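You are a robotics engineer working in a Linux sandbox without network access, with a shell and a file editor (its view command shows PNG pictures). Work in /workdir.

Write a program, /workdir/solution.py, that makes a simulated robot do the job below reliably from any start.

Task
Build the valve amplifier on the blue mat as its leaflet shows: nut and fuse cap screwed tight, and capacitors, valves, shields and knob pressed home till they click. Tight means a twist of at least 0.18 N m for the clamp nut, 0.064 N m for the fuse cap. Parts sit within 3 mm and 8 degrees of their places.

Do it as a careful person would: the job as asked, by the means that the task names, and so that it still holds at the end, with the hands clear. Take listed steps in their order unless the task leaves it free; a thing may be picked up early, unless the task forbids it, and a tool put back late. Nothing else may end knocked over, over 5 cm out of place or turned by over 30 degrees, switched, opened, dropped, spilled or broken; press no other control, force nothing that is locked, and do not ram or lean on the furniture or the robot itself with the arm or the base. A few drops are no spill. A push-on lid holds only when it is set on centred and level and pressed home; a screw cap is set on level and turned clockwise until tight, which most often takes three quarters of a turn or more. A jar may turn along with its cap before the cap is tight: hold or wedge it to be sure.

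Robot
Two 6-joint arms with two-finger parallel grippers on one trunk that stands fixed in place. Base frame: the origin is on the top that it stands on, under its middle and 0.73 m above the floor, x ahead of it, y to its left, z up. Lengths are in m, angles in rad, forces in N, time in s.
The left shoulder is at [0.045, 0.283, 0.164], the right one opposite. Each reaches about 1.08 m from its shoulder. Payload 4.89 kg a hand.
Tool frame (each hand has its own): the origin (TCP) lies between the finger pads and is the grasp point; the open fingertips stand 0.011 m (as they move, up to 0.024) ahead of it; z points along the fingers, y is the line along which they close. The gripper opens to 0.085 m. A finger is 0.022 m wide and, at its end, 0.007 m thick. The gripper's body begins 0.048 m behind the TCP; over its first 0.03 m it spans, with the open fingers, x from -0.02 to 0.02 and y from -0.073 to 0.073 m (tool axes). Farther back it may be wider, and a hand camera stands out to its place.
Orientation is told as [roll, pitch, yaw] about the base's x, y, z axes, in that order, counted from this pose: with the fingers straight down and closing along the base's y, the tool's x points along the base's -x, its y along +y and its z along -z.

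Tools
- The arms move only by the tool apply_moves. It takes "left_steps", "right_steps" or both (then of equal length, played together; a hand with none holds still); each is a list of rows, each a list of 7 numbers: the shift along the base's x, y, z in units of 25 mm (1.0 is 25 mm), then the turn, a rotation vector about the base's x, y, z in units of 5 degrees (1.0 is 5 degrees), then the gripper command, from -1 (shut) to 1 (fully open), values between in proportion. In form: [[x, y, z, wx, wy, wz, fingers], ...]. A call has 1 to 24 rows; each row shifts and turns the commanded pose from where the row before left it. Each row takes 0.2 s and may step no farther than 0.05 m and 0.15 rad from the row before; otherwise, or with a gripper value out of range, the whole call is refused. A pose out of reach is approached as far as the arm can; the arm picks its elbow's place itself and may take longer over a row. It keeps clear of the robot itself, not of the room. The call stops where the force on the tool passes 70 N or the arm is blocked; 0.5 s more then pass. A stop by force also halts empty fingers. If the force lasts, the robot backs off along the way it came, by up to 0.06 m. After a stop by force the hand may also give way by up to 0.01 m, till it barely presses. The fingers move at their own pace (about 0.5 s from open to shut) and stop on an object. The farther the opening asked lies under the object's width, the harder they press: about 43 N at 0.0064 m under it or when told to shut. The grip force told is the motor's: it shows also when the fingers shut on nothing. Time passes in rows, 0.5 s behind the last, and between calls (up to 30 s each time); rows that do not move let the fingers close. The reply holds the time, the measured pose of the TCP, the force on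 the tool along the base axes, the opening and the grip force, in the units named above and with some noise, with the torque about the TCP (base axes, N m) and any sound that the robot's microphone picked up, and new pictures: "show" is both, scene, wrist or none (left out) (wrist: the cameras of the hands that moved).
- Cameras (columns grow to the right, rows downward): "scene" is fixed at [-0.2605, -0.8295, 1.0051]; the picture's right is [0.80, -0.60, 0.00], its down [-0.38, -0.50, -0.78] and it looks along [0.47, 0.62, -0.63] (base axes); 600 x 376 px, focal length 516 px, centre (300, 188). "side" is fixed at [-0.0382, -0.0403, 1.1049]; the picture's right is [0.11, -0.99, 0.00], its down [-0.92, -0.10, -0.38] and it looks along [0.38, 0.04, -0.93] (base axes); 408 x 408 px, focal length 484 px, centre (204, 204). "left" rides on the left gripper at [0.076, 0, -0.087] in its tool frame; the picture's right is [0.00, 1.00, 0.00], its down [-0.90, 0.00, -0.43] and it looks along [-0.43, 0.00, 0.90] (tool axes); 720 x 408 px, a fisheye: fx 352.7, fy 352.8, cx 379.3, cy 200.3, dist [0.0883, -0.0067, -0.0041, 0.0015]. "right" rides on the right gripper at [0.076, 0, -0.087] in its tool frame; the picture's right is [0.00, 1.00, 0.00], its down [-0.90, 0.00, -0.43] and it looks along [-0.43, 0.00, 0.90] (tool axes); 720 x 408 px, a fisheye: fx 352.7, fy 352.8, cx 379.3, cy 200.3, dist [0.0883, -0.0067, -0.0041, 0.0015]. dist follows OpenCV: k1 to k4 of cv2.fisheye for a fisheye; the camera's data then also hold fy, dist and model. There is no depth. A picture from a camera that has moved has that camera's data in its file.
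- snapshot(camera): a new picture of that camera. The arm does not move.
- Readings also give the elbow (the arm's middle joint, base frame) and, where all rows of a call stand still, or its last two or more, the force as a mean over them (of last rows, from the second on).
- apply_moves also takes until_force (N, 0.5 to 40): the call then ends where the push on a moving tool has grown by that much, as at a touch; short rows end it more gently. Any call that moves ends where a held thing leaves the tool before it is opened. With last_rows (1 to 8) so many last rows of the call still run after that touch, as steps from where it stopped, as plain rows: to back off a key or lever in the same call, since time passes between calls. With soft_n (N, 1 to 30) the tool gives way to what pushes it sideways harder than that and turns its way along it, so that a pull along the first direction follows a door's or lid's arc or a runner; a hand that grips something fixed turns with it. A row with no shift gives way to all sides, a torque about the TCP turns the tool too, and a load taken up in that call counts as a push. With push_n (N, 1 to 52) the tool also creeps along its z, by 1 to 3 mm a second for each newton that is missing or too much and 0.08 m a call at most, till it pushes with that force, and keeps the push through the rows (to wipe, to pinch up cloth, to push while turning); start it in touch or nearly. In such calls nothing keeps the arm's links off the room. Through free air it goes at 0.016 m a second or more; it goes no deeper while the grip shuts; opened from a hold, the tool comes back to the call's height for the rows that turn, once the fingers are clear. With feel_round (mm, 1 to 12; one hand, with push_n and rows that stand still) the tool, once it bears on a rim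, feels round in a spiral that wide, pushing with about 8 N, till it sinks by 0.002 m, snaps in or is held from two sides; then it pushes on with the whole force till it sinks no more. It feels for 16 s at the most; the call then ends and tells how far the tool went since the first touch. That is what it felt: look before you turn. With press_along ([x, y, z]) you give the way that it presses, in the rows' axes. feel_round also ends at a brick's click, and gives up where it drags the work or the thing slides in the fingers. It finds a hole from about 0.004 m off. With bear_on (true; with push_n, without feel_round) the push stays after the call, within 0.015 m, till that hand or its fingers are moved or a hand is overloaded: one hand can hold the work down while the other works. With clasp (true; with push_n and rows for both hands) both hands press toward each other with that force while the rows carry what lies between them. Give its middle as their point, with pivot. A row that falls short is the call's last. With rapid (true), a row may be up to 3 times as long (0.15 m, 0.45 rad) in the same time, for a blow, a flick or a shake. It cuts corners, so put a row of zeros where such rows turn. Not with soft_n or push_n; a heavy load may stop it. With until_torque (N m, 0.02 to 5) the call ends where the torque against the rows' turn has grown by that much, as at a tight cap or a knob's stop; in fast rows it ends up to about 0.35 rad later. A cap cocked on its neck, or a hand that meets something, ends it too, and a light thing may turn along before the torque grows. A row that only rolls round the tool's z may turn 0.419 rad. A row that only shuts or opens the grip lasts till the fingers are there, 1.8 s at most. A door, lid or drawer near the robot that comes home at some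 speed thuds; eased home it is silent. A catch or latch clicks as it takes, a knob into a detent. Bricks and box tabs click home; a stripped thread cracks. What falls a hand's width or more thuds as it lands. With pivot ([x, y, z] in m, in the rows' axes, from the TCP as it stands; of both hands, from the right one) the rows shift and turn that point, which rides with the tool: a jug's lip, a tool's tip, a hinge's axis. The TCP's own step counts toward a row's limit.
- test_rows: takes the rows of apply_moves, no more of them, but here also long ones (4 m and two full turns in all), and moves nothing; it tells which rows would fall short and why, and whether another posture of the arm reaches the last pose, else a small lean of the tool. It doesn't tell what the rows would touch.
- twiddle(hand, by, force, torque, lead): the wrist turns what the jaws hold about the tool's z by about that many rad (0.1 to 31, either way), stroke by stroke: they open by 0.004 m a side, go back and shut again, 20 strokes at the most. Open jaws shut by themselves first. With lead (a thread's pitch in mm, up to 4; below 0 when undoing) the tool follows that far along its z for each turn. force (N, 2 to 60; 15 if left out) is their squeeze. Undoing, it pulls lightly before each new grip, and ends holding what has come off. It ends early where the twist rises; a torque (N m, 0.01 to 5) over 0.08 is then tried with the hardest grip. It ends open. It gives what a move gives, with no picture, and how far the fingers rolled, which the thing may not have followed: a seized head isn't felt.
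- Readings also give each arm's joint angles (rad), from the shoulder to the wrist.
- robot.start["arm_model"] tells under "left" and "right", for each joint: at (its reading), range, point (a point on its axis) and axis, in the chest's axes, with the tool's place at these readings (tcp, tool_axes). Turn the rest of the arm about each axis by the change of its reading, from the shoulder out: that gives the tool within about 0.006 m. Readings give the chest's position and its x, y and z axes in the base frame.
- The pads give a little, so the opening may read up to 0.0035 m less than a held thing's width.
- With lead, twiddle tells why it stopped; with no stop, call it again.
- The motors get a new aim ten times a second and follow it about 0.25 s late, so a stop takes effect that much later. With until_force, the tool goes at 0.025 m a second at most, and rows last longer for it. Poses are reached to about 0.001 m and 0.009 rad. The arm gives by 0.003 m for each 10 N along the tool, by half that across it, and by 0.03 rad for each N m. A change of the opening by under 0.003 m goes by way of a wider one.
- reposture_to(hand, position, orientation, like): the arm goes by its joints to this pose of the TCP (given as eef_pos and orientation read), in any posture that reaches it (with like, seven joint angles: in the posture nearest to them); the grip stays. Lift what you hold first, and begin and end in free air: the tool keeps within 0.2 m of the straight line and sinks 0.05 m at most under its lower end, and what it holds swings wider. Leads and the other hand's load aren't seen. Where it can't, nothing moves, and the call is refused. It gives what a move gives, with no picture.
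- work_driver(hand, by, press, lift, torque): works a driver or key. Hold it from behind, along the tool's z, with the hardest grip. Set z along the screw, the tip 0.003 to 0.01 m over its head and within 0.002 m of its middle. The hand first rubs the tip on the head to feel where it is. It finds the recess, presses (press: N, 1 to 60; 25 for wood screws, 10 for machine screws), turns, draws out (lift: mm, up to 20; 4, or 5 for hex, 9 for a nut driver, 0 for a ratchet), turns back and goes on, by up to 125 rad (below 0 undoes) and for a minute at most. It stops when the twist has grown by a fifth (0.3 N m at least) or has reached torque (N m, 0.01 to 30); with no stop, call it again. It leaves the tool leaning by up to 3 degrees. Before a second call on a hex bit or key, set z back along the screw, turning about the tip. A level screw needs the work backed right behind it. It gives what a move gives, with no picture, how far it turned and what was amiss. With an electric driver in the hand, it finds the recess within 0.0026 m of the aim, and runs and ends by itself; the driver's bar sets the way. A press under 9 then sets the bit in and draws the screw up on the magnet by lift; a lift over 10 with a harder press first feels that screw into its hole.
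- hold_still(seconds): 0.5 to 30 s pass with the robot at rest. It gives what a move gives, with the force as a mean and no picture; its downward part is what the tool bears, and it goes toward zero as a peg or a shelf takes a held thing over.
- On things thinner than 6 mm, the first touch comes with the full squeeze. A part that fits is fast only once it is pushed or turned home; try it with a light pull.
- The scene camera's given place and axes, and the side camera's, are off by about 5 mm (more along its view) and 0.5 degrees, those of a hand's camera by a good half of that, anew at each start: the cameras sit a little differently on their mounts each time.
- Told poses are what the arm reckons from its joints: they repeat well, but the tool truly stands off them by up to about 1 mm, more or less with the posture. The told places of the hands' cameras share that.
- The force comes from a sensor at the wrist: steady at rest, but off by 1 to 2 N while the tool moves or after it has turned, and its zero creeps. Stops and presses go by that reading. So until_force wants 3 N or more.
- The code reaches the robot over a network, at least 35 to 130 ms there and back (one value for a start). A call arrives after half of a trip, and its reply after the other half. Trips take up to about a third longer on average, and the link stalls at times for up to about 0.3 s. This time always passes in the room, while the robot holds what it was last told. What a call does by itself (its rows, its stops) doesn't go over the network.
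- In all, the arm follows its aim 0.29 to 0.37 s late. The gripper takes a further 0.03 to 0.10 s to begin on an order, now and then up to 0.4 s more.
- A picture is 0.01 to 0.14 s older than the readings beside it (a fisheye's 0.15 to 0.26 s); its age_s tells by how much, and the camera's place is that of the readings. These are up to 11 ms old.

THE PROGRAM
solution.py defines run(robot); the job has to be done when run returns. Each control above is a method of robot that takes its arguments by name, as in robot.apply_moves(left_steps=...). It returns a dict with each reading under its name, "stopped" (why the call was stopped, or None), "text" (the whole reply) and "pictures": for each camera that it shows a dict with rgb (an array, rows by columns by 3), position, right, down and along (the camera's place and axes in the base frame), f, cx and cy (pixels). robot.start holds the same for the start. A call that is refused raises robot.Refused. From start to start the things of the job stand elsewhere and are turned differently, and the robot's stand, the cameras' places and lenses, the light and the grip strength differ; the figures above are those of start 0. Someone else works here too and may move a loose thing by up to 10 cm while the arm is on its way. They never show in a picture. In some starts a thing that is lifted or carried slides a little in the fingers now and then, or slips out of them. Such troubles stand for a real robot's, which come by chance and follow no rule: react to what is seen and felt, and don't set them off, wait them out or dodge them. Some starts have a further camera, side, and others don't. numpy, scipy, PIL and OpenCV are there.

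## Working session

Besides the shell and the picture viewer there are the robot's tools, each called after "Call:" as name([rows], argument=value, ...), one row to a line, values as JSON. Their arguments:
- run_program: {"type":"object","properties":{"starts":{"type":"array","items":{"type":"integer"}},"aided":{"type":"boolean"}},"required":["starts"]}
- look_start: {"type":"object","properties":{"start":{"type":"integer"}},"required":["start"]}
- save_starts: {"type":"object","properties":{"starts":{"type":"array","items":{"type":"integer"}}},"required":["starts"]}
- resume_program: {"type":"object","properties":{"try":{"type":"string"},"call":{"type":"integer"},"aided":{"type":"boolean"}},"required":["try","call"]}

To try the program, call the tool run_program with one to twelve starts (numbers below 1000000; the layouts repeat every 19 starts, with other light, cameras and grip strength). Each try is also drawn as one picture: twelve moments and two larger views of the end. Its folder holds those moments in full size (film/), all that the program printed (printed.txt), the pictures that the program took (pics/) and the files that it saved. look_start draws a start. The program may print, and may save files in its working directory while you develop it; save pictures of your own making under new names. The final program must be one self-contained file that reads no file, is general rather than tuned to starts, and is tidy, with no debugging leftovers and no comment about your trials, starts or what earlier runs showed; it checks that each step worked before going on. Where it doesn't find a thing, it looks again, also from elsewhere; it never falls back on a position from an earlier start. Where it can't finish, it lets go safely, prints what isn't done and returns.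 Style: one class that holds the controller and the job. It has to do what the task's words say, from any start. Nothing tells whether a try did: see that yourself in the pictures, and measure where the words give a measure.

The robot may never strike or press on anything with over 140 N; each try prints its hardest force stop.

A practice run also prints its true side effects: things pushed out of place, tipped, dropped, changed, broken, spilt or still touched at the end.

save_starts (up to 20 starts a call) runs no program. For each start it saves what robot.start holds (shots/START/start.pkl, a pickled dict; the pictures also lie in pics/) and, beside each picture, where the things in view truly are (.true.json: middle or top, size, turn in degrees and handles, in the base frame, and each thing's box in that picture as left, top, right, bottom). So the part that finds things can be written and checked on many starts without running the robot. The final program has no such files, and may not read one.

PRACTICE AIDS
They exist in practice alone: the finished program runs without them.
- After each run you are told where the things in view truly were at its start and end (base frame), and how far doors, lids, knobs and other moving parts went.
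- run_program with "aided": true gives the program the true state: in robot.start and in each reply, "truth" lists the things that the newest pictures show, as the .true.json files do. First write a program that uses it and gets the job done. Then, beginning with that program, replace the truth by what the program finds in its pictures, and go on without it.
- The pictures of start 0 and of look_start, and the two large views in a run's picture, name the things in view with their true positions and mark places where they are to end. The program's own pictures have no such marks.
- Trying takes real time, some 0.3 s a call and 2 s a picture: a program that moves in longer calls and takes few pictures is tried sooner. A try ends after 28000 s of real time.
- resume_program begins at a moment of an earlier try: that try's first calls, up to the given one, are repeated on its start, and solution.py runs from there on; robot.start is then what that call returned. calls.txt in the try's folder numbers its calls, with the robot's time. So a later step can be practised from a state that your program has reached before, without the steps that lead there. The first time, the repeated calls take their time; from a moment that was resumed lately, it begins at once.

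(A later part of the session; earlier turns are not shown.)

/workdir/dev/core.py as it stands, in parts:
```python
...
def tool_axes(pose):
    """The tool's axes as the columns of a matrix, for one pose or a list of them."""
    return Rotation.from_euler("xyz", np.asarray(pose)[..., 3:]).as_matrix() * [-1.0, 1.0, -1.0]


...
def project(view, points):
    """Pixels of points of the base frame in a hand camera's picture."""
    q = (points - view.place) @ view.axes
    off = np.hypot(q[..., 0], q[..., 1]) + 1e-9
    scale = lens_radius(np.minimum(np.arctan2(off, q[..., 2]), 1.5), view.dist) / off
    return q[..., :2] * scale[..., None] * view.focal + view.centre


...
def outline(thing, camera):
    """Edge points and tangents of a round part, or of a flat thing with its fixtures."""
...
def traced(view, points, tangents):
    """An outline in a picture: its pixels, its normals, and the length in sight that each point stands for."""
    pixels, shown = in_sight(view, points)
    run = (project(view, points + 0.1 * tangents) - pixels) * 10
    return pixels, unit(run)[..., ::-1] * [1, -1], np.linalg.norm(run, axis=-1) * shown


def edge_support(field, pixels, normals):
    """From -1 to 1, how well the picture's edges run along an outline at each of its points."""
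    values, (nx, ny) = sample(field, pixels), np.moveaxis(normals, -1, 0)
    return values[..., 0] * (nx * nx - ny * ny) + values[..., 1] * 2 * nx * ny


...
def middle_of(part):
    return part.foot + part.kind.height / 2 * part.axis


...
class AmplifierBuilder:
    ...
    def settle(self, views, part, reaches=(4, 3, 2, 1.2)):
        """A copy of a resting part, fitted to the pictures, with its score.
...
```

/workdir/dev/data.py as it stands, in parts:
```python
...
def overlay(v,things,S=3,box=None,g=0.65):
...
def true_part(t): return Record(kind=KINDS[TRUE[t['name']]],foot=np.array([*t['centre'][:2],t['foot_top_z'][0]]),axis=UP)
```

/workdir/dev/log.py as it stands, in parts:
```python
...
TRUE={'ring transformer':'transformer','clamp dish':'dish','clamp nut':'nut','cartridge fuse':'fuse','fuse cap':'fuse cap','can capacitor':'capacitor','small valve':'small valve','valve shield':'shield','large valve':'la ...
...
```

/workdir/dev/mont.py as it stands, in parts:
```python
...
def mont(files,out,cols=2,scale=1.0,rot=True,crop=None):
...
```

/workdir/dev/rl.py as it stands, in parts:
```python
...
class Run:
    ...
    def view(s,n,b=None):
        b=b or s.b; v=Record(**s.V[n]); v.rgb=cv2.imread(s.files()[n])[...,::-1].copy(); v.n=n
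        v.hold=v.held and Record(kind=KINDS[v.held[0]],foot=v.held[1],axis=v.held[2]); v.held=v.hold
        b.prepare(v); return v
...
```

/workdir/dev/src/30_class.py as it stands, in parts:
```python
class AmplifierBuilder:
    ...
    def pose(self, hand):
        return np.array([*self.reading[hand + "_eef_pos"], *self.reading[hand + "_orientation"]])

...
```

View /workdir/pics/a.png

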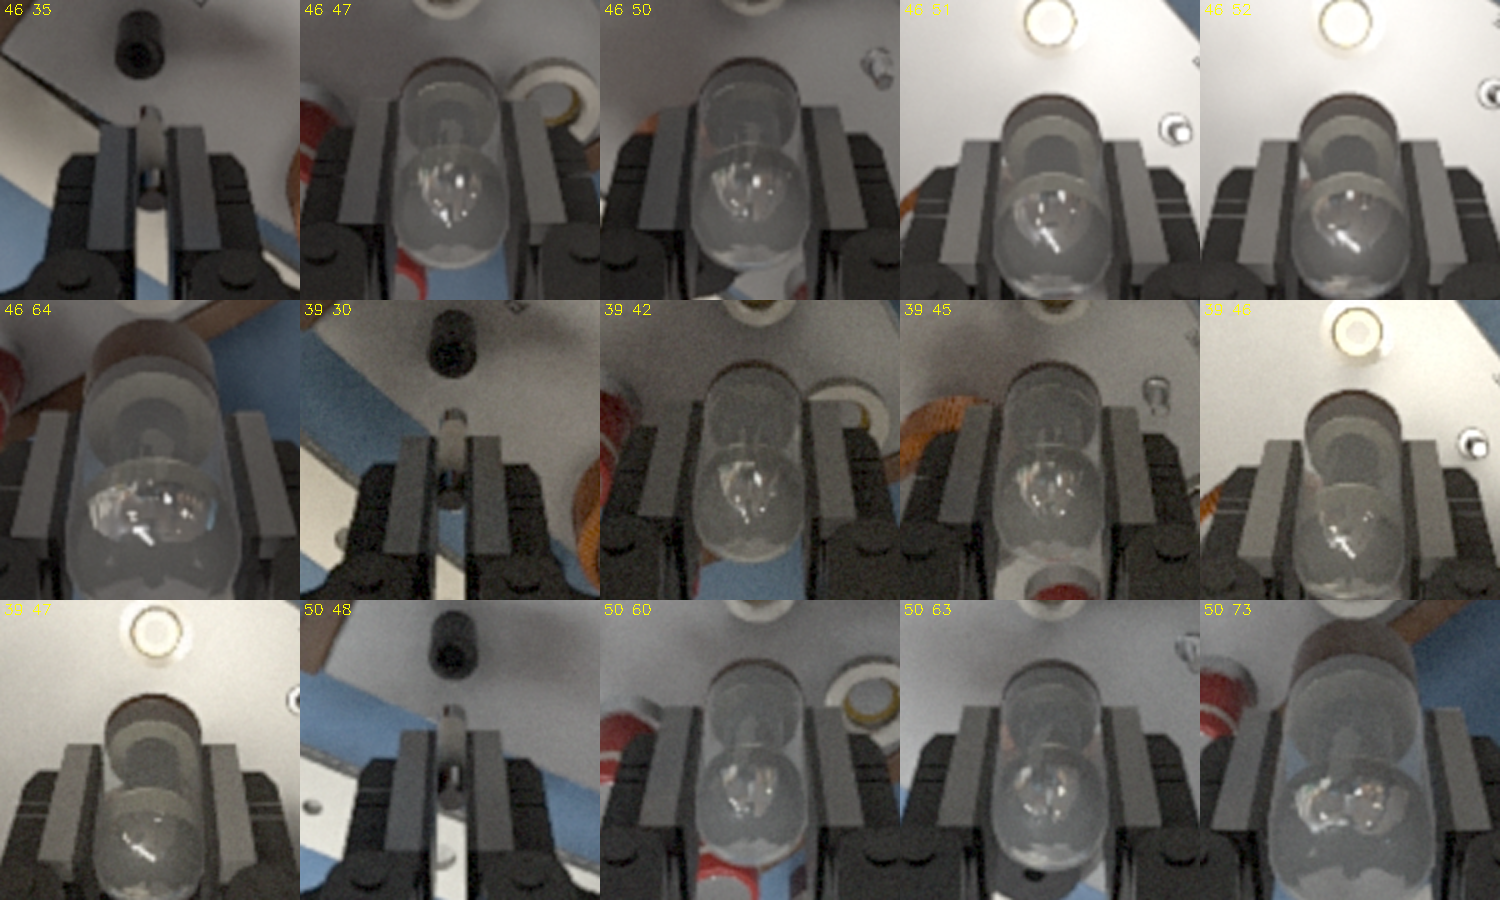

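```bash
cd /workdir; head -1 runs/019_start50/log.txt; sed -n 9,42p runs/019_start50/log.txt | cut -c1-170
```

```text
61 98 SURVEY True cpu 32 fuse [ 431 -165] 0 s0.42; fuse cap [ 480 -109] 0 s0.88; shield [  98 -126] 0 s0.88; knob [476  13] 0 s0.85; shield [ 371 -238] 1 s0.84; capacitor [ 323 -269] 0 s0.81; capacitor [148  33] 0 s0.77; nut [415 136] 0 s0.73; dish [ 87 -46] 0 s0.66; large valve [348 136] 0 s0.64; small valve [396   5] 0 s0.63; small valve [478 134] 0 s0.60; large valve [491  82] 0 s0.60; transformer [279 156] 0 s0.58
82 173     until_force=3 -> FORCE  togo 0.4 off [0.1 0.8] F [ 0.1 -0.1 -2.1] w55.5 
84 176   INSTALLED ('transformer', 12, 30, 0)
84 176 PICK dish [ 87.2 -45.7   0.1] right DETOUR (x-2.7 z25.9 a20.0) risk 0.5
92 197   locate v [22, 23] moved [ 0.4 -0.6  9. ] s0.83 err [-0.4 -0.3 -0.3] tilt 0/0 cpu 1 
93 200   PICKFAIL w60.4 g0
93 200 PICK dish [ 87.6 -46.3   9.2] right DETOUR (x-4.9 z16.0 a-130.0) risk 0.9
100 212   locate v [24, 25] moved [ 0.6  0.3 -0.2] s0.67 err [ 0.2 -0.  -0.5] tilt 0/0 cpu 1 
105 223   picked w44.8 g26
110 234   hold v 26 (x-5.4 z15.6 a-129.8) SLID (x-7.6 z15.0 a-152.3) err [-0.3 -1.8 -0.2] tilt 67/90 0.45 0.62 (x-7.6 z15.0 a-152.3)
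111 238     until_force=4 -> row 11 (row 11: the arm would meet the other arm; short by 0.004 m and 0.017 rad)  at [168.8 186.5  48.3] F [ 0.9  0.2 -0.8] w44.8 
114 242   setdown [170.  154.5  23. ] [-0. -1.  0.]
114 242 PICK dish [170.  154.5  23. ] right DETOUR (x-12.2 z21.4 a60.0) risk 0.4
114 242 NOTRAVEL left [0.33, 0.13, 0.64, 0.0, 0.0, -2.07] [0.44, 0.29, 0.64, 0.0, 0.0, -1.57]
123 262   locate v [27, 28] moved [-14.  -24.6 -24.5] s0.46 err [-0.   1.9 -2. ] tilt 0/0 cpu 1 
124 265   PICKFAIL w60.0 g0
159 319 SURVEY True cpu 20 fuse [ 431 -165] 0 s0.42; fuse cap [ 480 -109] 0 s0.86; shield [ 371 -238] 0 s0.84; knob [476  13] 0 s0.82; shield [  98 -126] 0 s0.80; capacit
159 319 PICK dish [155.8 128.4   0. ] right direct (x0.0 z24.4 a0.0) risk 0.4
159 319 NOTRAVEL right [0.19, -0.21, 0.22, 0.0, 0.0, 3.0] [0.15, 0.13, 0.1, 0.0, 0.0, -0.29]
159 319 NOTRAVEL right [0.19, -0.21, 0.22, 0.0, 0.0, 3.0] [0.15, 0.13, 0.1, 0.0, 0.0, -0.09]
159 319 NOTRAVEL right [0.19, -0.21, 0.22, 0.0, 0.0, 3.0] [0.15, 0.13, 0.1, 0.0, 0.0, 0.11]
166 356   locate v [40, 41] moved [ 0.6 -0.4  0.1] s0.45 err [ 0.4  0.  -0.3] tilt 0/0 cpu 1 
171 365   picked w46.0 g27
174 368   chassis v 42 True moved [-0.   0.1] s0.58 err [-0.3  0.1]
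174 368   hold v 42 (x-1.7 z23.6 a0.2)  err [ 0.1  0.  -0.2] tilt 0/0 0.43 0.43 (x-1.5 z23.9 a0.1)
177 373     until_force=3 -> FORCE  togo 13.2 off [ 0.6 -1. ] F [-0.6  0.5 -0.6] w46.0 
178 377     push_n=7 feel_round=3 -> SANK  togo 0.3 off [ 0.6 -0.5] F [-0.4  0.1  0.5] w46.0 
179 378     until_force=3 -> FORCE  togo 0.3 off [ 0.7 -0.5] F [-0.2  0.   0.3] w46.0 
181 380   INSTALLED ('dish', 12, 30, 28)
181 380 PICK nut [415.2 136.5   2. ] right direct (x0.0 z33.1 a0.0) risk 0.5
188 393   locate v [43, 44] moved [-0.6 -0.4  0.1] s0.52 err [-0.4  0.1  0.1] tilt 0/0 cpu 1 
193 401   picked w27.0 g26
196 404   chassis v 45 True moved [ 0.1 -0.1] s0.57 err [-0.2 -0. ]
196 404   hold v 45 (x0.2 z32.7 a0.1)  err [-0.9 -0.1 -0.5] tilt 0/0 0.47 0.52 (x-0.5 z32.8 a0.0)
199 414     push_n=6 feel_round=3 -> SANK  togo 6.1 off [ 0.1 -0.2] F [ 0.7 -1.2  0.4] w27.0 
```

```bash
cd /workdir/dev; rm -f ../pics/a.png; cat > t7.py <<'E'
from rl import *
ims=[]
def ev(vs,p,base=.2):
    t=w=0
    for v in vs:
        px,n,l=traced(v,*outline(p,v.place)); t+=((edge_support(v.sharp,px,n)-base)*l).sum(); w+=l.sum()
    return t
res={}
for r in (46,39,50):
    R=Run(r); b=R.b
    for n,v in enumerate(R.V):
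        if v['tag'].endswith('pick_up') and R.V[n-1]['tag'].endswith('pick_up/look_at'):
            vs=[R.view(n-1),R.view(n)]; c=vs[1].pose[:3]+.07*tool_axes(vs[1].pose)[:,2]
            t=min((t for t in v['truth'] if t['name'] in TRUE),key=lambda t:np.linalg.norm(t['centre']-c)); p=true_part(t)
            if p.kind.name not in('dish','nut','fuse cap','knob','capacitor'): continue
            p=b.settle(vs,p); q=b.settle(vs,Record(kind=p.kind,foot=p.foot+p.kind.height*p.axis,axis=-p.axis))
            res.setdefault(p.kind.name,[]).append('%.2f/%.2f %.0f/%.0f'%(p.score,q.score,ev(vs,p),ev(vs,q)))
            if p.kind.name=='dish':
                for v in vs: ims.append(overlay(v,[],2,(project(v,middle_of(p)),62)))
for k,v in res.items(): print(k,v)
mont(ims,'/workdir/pics/a.png',6,rot=False)
E
OMP_NUM_THREADS=1 python3 t7.py
```

```text
dish ['0.62/0.61 713/404', '0.58/0.62 613/372', '0.63/0.72 647/458', '0.65/0.66 565/323', '0.49/0.44 419/206', '0.53/0.51 512/280']
nut ['0.68/0.25 278/46', '0.55/0.18 204/-9', '0.57/0.20 214/4']
fuse cap ['0.82/0.56 272/235', '0.57/0.38 162/120', '0.75/0.51 241/200']
capacitor ['0.74/0.55 611/306', '0.82/0.64 691/379', '0.72/0.48 478/238', '0.70/0.51 546/263', '0.73/0.47 588/296', '0.78/0.62 640/358']
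knob ['0.76/0.65 301/282', '0.74/0.64 283/268', '0.76/0.66 296/283']
```

View /workdir/pics/a.png

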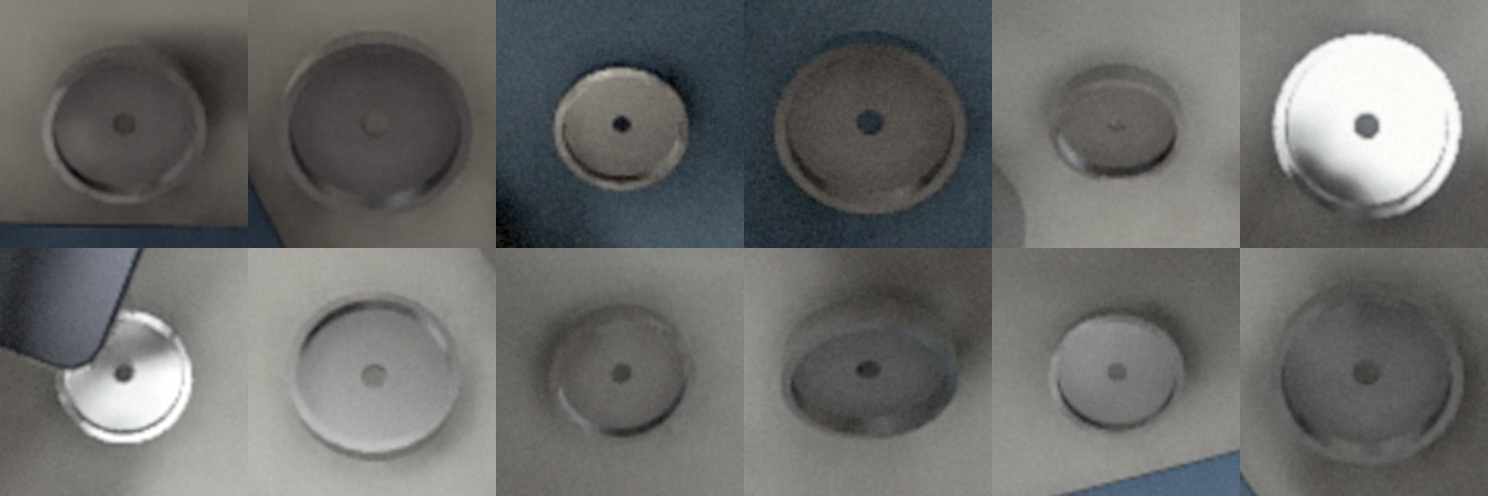

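```bash
cd /workdir && wc -l dev/src/*.py && cat dev/build.sh
```

```text
   35 dev/src/00_head.py
   91 dev/src/05_models.py
  191 dev/src/10_geom.py
  325 dev/src/20_vision.py
  279 dev/src/30_class.py
  310 dev/src/40_find.py
  189 dev/src/50_handle.py
  159 dev/src/60_job.py
 1579 total
#!/bin/bash
cd /workdir; cat dev/src/*.py > dev/core.py; cat dev/core.py "$@" > solution.py; python3 -c "import ast;ast.parse(open('solution.py').read())"
```

```bash
cd /workdir && cat dev/src/00_head.py dev/src/05_models.py dev/src/10_geom.py
```

```text
"""Builds the valve amplifier on the blue mat, in the order of its leaflet.

Lengths are in metres and angles in radians unless a table says otherwise.
A pose is [x, y, z, roll, pitch, yaw] of a tool, as the robot tells it.
"""
import copy
import itertools
from types import SimpleNamespace as Record

import cv2
import numpy as np
from scipy.spatial import KDTree
from scipy.spatial.transform import Rotation

MM = 0.001
UP = np.array([0.0, 0.0, 1.0])
HANDS = ("right", "left")
OTHER = {"right": "left", "left": "right"}
INWARD = {"right": 1.0, "left": -1.0}
FULL_OPENING = 0.085
ARM_GIVE = np.array([0.15, 0.15, 0.3]) * MM
SWINGS = (0.0, 0.5, 1.0)
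CAMERA_PLACE = np.array([0.076, 0.0, -0.087])
CAMERA_ALONG = np.array([-0.43, 0.0, 0.903])
MAST_FOOT = (np.zeros(3), UP, 0.049, 0.09)
MAST_PLATE = (np.array([-0.012, 0.0, 0.097]), np.eye(3), np.array([0.092, 0.025, 0.01]))
MAST_POLE = (np.array([0.0, 0.0, 0.1]), np.array([-0.2, 0.0, 0.9]), 0.02)

# The bench, measured from the middle of the blue mat.
MAT_HALF = np.array([0.16, 0.275])
MAT_TOP = 0.002
LEFT_WALL, FAR_WALL, NEAR_EDGE = 0.585, 0.37, -0.42
LEAFLET_FOOT, LEAFLET_SLOPE, LEAFLET_TOP = 0.167, 0.577, 0.27
LOOSE_TOP = 0.085

# Paints: mean and spread of warmth, of purple against green, and of lightness; all against the bench's.
PAINTS = {
    "mat": ((-0.35, -0.02, -0.3), (0.11, 0.15, 0.7)),
    "wood": ((0.25, 0.1, -0.45), (0.09, 0.15, 0.6)),
    "white": ((0.01, -0.01, 0.5), (0.06, 0.06, 0.3)),
    "copper": ((0.52, 0.1, -1.05), (0.26, 0.2, 0.5)),
    "orange": ((0.52, 0.03, -0.6), (0.26, 0.24, 0.55)),
    "red": ((0.22, 0.68, -1.0), (0.22, 0.2, 0.5)),
    "brass": ((0.15, -0.37, -0.8), (0.25, 0.13, 0.7)),
    "cream": ((0.08, -0.09, -0.3), (0.11, 0.08, 0.55)),
    "brown": ((0.0, 0.15, -1.3), (0.2, 0.1, 0.5)),
    "black": ((-0.1, 0.03, -1.5), (0.15, 0.08, 0.4)),
    "grey": ((-0.04, 0.02, -0.7), (0.06, 0.06, 0.35)),
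    "steel": ((-0.05, 0.03, -0.3), (0.07, 0.06, 0.7)),
}

# Round things as stacks of tubes: outer radius, inner radius, from, to (all in mm), paint.
# Glass hides nothing; an inner radius below zero makes a dome.
SHAPES = {
    "transformer": [(28, 8.3, 3.5, 24.5, "copper"), (24.5, 11, 24.5, 28, "copper")],
    "dish": [(23, 20.5, 0, 9, "steel"), (20.5, 3.3, 0, 3, "steel")],
    "nut": [(7, 3, 0, 8.3, "black"), (13.5, 3, 8.3, 20, "black")],
    "fuse": [(3.1, 0, 0, 6, "steel"), (3, 0, 6, 26, "glass"), (3.1, 0, 26, 32, "steel")],
    "fuse cap": [(10.4, 7, 0, 12, "orange"), (10.4, 0, 12, 25, "orange")],
    "capacitor": [(12.4, 0, 0, 30, "red"), (12.4, 0, 30, 33, "steel"), (12.4, 10, 33, 42, "red"),
                  (10, 0, 33, 42, "steel")],
    "small valve": [(10.3, 0, 5.5, 9.5, "black"), (10.2, 0, 9.5, 42, "glass"), (9, 0, 14, 15, "steel"),
                    (5.5, 0, 15, 36, "grey"), (10, -1, 42, 51, "steel")],
    "shield": [(13.9, 11.5, 0, 44, "brass")],
    "large valve": [(14.4, 0, 6, 23.5, "brown"), (14.2, 0, 23.5, 63, "glass"), (12.8, 0, 28, 29, "steel"),
                    (7.8, 0, 29, 58, "grey"), (14, -1, 63, 74, "steel")],
    "knob": [(14, 3.2, 0, 12, "cream"), (14, 0, 12, 17, "cream")],
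    "post": [(7.6, 0, 0, 18, "black"), (3, 0, 18, 41.5, "steel")],
    "fuse holder": [(6.6, 3.7, 0, 17.3, "black")],
    "clip": [(15.7, 12.8, 0, 10, "steel")],
    "small socket": [(11.2, 6.8, 0, 7, "cream")],
    "large socket": [(16.2, 10.2, 0, 7, "cream")],
    "shaft": [(5, 0, 0, 3.5, "steel"), (3, 0, 3.5, 14.5, "steel")],
}
EITHER_WAY_UP = ("transformer", "fuse", "shield")

# The chassis in its own frame, whose origin lies under its middle. Fixtures are in mm from the plate's middle.
CHASSIS_HALF = np.array([0.141, 0.066])
PLATE_HALF = np.array([0.1288, 0.064])
PLATE_TOP, CHEEK_TOP = 0.045, 0.046
FIXTURES = [("post", 12, 30, 0), ("fuse holder", 100, 35, 0), ("clip", -110, 38, 0), ("clip", -62, 38, 0),
            ("small socket", -50, -33, 0), ("small socket", 50, -33, 0),
            ("large socket", -106, -33, 0), ("large socket", 106, -33, 0), ("shaft", 0, -40, 0)]

# The rack in its own frame. Its holes are place and radius in mm; the fuse comes in the first.
RACK_HALF = np.array([0.1415, 0.02])
RACK_TOP, RACK_FLOOR = 0.011, 0.004
RACK_HOLES = [(-119.6, 3.7), (-64.6, 7.2), (-9.5, 7.2), (50.7, 10.6), (116.3, 10.6)]

# The leaflet's steps. Each names a part, its fixture and how it is fastened, and tells in mm how high
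# the part's foot is over the plate where it meets a rim and where it is home.
STEPS = [("transformer", "post", "rest", 18, 0),
         ("dish", "post", "rest", 42, 28),
         ("nut", "post", "screw", 42, 31),
         ("fuse", "fuse holder", "rest", 17, 0),
         ("fuse cap", "fuse holder", "screw", 17, 10.3),
         ("capacitor", "clip", "click", 10, 0),
         ("small valve", "small socket", "click", 7, 0),
         ("shield", "small socket", "click", 7, 0),
         ("large valve", "large socket", "click", 7, 0),
         ("knob", "shaft", "click", 15, 3)]

# The twist that is applied, in N m: about half as much again as counts as tight. Pitch is in mm.
TWIST = {"nut": 0.27, "fuse cap": 0.1}
THREAD_PITCH = 1.0
STROKE_ROLL = 1.6

# Heights in mm at which parts may be gripped; the first is the one for fitting them.
GRIP_HEIGHTS = {"transformer": (11, 17), "dish": (6, 8), "nut": (12.5, 16), "fuse": (25, 16), "fuse cap": (15, 19),
                "capacitor": (23, 33), "small valve": (24, 36), "shield": (25, 35), "large valve": (40, 55, 16),
                "knob": (8, 12)}

# Likely errors of place and turn before a fit.
CAMERA_LEEWAY = np.array([0.002, 0.002, 0.003, 0.004, 0.004, 0.004, 0.5, 0.5, 0.001, 0.001])
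SWAY_LEEWAY = np.array([0.0005, 0.0005, 0.0005, 0.002, 0.002, 0.002])
FLAT_LEEWAY = np.array([0.01, 0.01, 1e-5, 1e-5, 1e-5, 0.05])
TIPPED_LEEWAY = np.array([0.01, 0.01, 0.001, 0.02, 0.02, 0.05])
NEAR_LEEWAY = np.array([0.003, 0.003, 1e-5, 1e-5, 1e-5, 0.005])

# Scores from which a thing counts as seen, and from which it is worth a closer look.
SURE, LIKELY = 0.42, 0.28

# What the hands look at to survey the bench: x and y from the mat's middle, and the yaw.
SURVEY = {"left": [(-0.03, 0.33, -1.6), (-0.05, 0.12, -1.6), (-0.05, -0.1, -1.6), (0.06, 0.1, 0.0), (0.0, 0.32, 1.1)],
          "right": [(0.06, -0.15, 0.0), (-0.05, -0.29, 1.6), (-0.07, -0.06, 1.6), (-0.07, 0.2, 1.6),
                    (-0.24, 0.12, 2.7), (-0.24, -0.15, 3.6)]}

def unit(v):
    return v / (np.linalg.norm(v, axis=-1, keepdims=True) + 1e-12)


def wrap(angle):
    return (angle + np.pi) % (2 * np.pi) - np.pi


def heading(angle):
    """The level unit vector at this angle."""
    return np.stack([np.cos(angle), np.sin(angle), np.zeros_like(angle)], -1)


def yawed(angle):
    return Rotation.from_rotvec(angle * UP).as_matrix()


def tool_axes(pose):
    """The tool's axes as the columns of a matrix, for one pose or a list of them."""
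    return Rotation.from_euler("xyz", np.asarray(pose)[..., 3:]).as_matrix() * [-1.0, 1.0, -1.0]


def pose_of(place, axes):
    angles = (np.arctan2(axes[..., 2, 1], -axes[..., 2, 2]), np.arcsin(np.clip(axes[..., 2, 0], -1, 1)),
              np.arctan2(-axes[..., 1, 0], -axes[..., 0, 0]))
    return np.concatenate([place, np.stack(angles, -1)], -1)


def pose_with(point, place, yaw, pitch=0.0):
    """The pose that brings a point of the tool frame to a place in the base frame."""
    pose = np.array([0.0, 0.0, 0.0, 0.0, pitch, yaw])
    pose[:3] = place - tool_axes(pose) @ point
    return pose


def is_endwise(hold):
    return abs(hold.axis[1]) > 0.7


def width_of(hold):
    """How wide a part is between the fingers."""
    return hold.kind.height if is_endwise(hold) else 2 * hold.kind.radius


def cross_axis(hold):
    """The axis of the tool that is sure to run across a part held so."""
    return np.eye(3)[0 if is_endwise(hold) else 1]


def pose_holding(hold, target, across):
    """The pose that brings a held part to a target's pose, with the tool's cross axis near each way given."""
    frames = []
    for along, second in ((target.axis, across), (hold.axis, cross_axis(hold))):
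        third = unit(np.cross(along, second))
        frames.append(np.stack([along + 0 * third, np.cross(third, along), third], -1))
    axes = frames[0] @ frames[1].T
    return pose_of(target.foot - axes @ hold.foot, axes)


def shifted(pose, by):
    return np.concatenate([pose[:3] + by, pose[3:]])


def turned(pose, angle):
    return np.append(pose[:5], pose[5] + angle)


def rolled(pose, angles):
    """A pose turned by each of these angles about the tool's own axis, anticlockwise as seen from behind."""
    return np.array([pose_of(pose[:3], tool_axes(pose) @ yawed(-angle)) for angle in angles])


def between(start, goal, step=0.04, turn=0.14):
    """Poses in even steps from start to goal, both included."""
    way = goal - start
    count = max(np.linalg.norm(way[:3]) / step, (np.hypot(way[4], way[5]) + abs(way[3])) / turn, 1)
    return np.linspace(start, goal, int(np.ceil(count)) + 1)


def fingertip(opening):
    """How far the fingertips stand ahead of the TCP: they swing on an arc."""
    return np.sqrt(0.0571 ** 2 - (opening / 2 - 0.0049) ** 2) - 0.0328


def hand_spheres(opening):
    """The hand as spheres [x, y, z, radius] in the tool frame."""
    half, tip = opening / 2 / MM, fingertip(opening) / MM
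    knuckle, crank = np.array([half + 22, tip - 50]), np.array([57, -58 - 0.5 * half])
    spheres = [(0, 0, -64, 18), (55, 0, -112, 11), (-42, 0, -92, 17), (-42, 0, -108, 17),
               (0, 0, -122, 42), (0, 0, -160, 42)]
    for side in (-1, 1):
        for x, back in itertools.product((-11, -4, 4, 11), (0, 7, 17, 27, 37)):
            spheres += [(x, side * (half + out), tip - back, 0) for out in (0, 13 if back else 7)]
        for x in (-7, 7):
            spheres.append((x, side * (half + 11), tip - 48, 11))
            spheres += [(x, side * y, z, 12) for y, z in np.linspace(knuckle, crank, 4)]
        spheres += [(0, side * 24, -76, 19), (84, side * 8, -96, 19)]
    return np.array(spheres) * MM


def all_round(axis, count):
    """Unit vectors in even steps round an axis; the first is level."""
    return Rotation.from_rotvec(np.arange(count)[:, None] * 2 * np.pi / count * axis).apply(
        heading(np.arctan2(axis[1], axis[0]) + np.pi / 2))


def part_spheres(part):
    """Points on a part's mantle, as spheres without radius."""
    ring = all_round(part.axis, 8) * part.kind.radius
    points = part.foot + np.linspace(0, part.kind.height, 5)[:, None, None] * part.axis + ring
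    return np.pad(points.reshape(-1, 3), ((0, 0), (0, 1)))


def placed(poses, spheres):
    """The middles of spheres of the tool frame in the base frame, for each pose."""
    return poses[:, None, :3] + spheres[:, :3] @ tool_axes(poses).swapaxes(1, 2)


def lowest(poses, spheres):
    return (placed(poses, spheres)[..., 2] - spheres[:, 3]).min(1)


def box_gap(points, middle, axes, half):
    """Signed distance of points from a box."""
    q = np.abs((points - middle) @ axes) - half
    return np.linalg.norm(np.maximum(q, 0), axis=-1) + np.minimum(q.max(-1), 0)


def cylinder_gap(points, foot, axis, radius, length):
    """Signed distance of points from a cylinder with flat ends."""
    d = points - foot
    along = d @ axis
    out = np.sqrt(np.maximum((d * d).sum(-1) - along ** 2, 0)) - radius
    beyond = np.abs(along - length / 2) - length / 2
    return np.hypot(np.maximum(out, 0), np.maximum(beyond, 0)) + np.minimum(np.maximum(out, beyond), 0)


def capsule_gap(points, a, b, radius):
    """Signed distance of points from a capsule; a and b broadcast against the points."""
    way, d = b - a, points - a
    share = np.clip((d * way).sum(-1) / (way * way).sum(-1), 0, 1)
    return np.linalg.norm(d - share[..., None] * way, axis=-1) - radius


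def mast_gap(points):
    """Distance from the mast between the arms: its foot, its plate and its pole."""
    return np.minimum.reduce([cylinder_gap(points, *MAST_FOOT), box_gap(points, *MAST_PLATE),
                              capsule_gap(points, *MAST_POLE)])


def slab(thing, half, height):
    """The box (middle, axes, half size) of a flat thing that stands on its foot."""
    return thing.foot + height / 2 * thing.axes[:, 2], thing.axes, np.append(half, height / 2)


def lens_radius(angle, k):
    a2 = angle * angle
    return angle * (1 + a2 * (k[0] + a2 * (k[1] + a2 * (k[2] + a2 * k[3]))))


def project(view, points):
    """Pixels of points of the base frame in a hand camera's picture."""
    q = (points - view.place) @ view.axes
    off = np.hypot(q[..., 0], q[..., 1]) + 1e-9
    scale = lens_radius(np.minimum(np.arctan2(off, q[..., 2]), 1.5), view.dist) / off
    return q[..., :2] * scale[..., None] * view.focal + view.centre


def rays(view, pixels):
    """Unit directions in the base frame along which these pixels look."""
    m = (pixels - view.centre) / view.focal
    angles = np.linspace(0, 1.5, 300)
    angle = np.interp(np.linalg.norm(m, axis=-1), lens_radius(angles, view.dist), angles)[..., None]
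    return np.concatenate([unit(m) * np.sin(angle), np.cos(angle)], -1) @ view.axes.T


def sample(image, pixels):
    """Interpolated values of an image at an array of pixels; zero outside it."""
    flat = pixels.reshape(-1, 2).astype(np.float32)
    width = min(max(len(flat), 1), 2048)
    grid = np.zeros((len(flat) // width + 1, width, 2), np.float32)
    grid.reshape(-1, 2)[:len(flat)] = flat
    values = cv2.remap(image, grid, None, cv2.INTER_LINEAR)
    return values.reshape((-1,) + image.shape[2:])[:len(flat)].reshape(pixels.shape[:-1] + image.shape[2:])


def level_grid(low, high, cell, z):
    x, y = np.meshgrid(np.arange(low[0], high[0], cell), np.arange(low[1], high[1], cell), indexing="ij")
    return np.stack([x, y, np.full_like(x, z)], -1)
```

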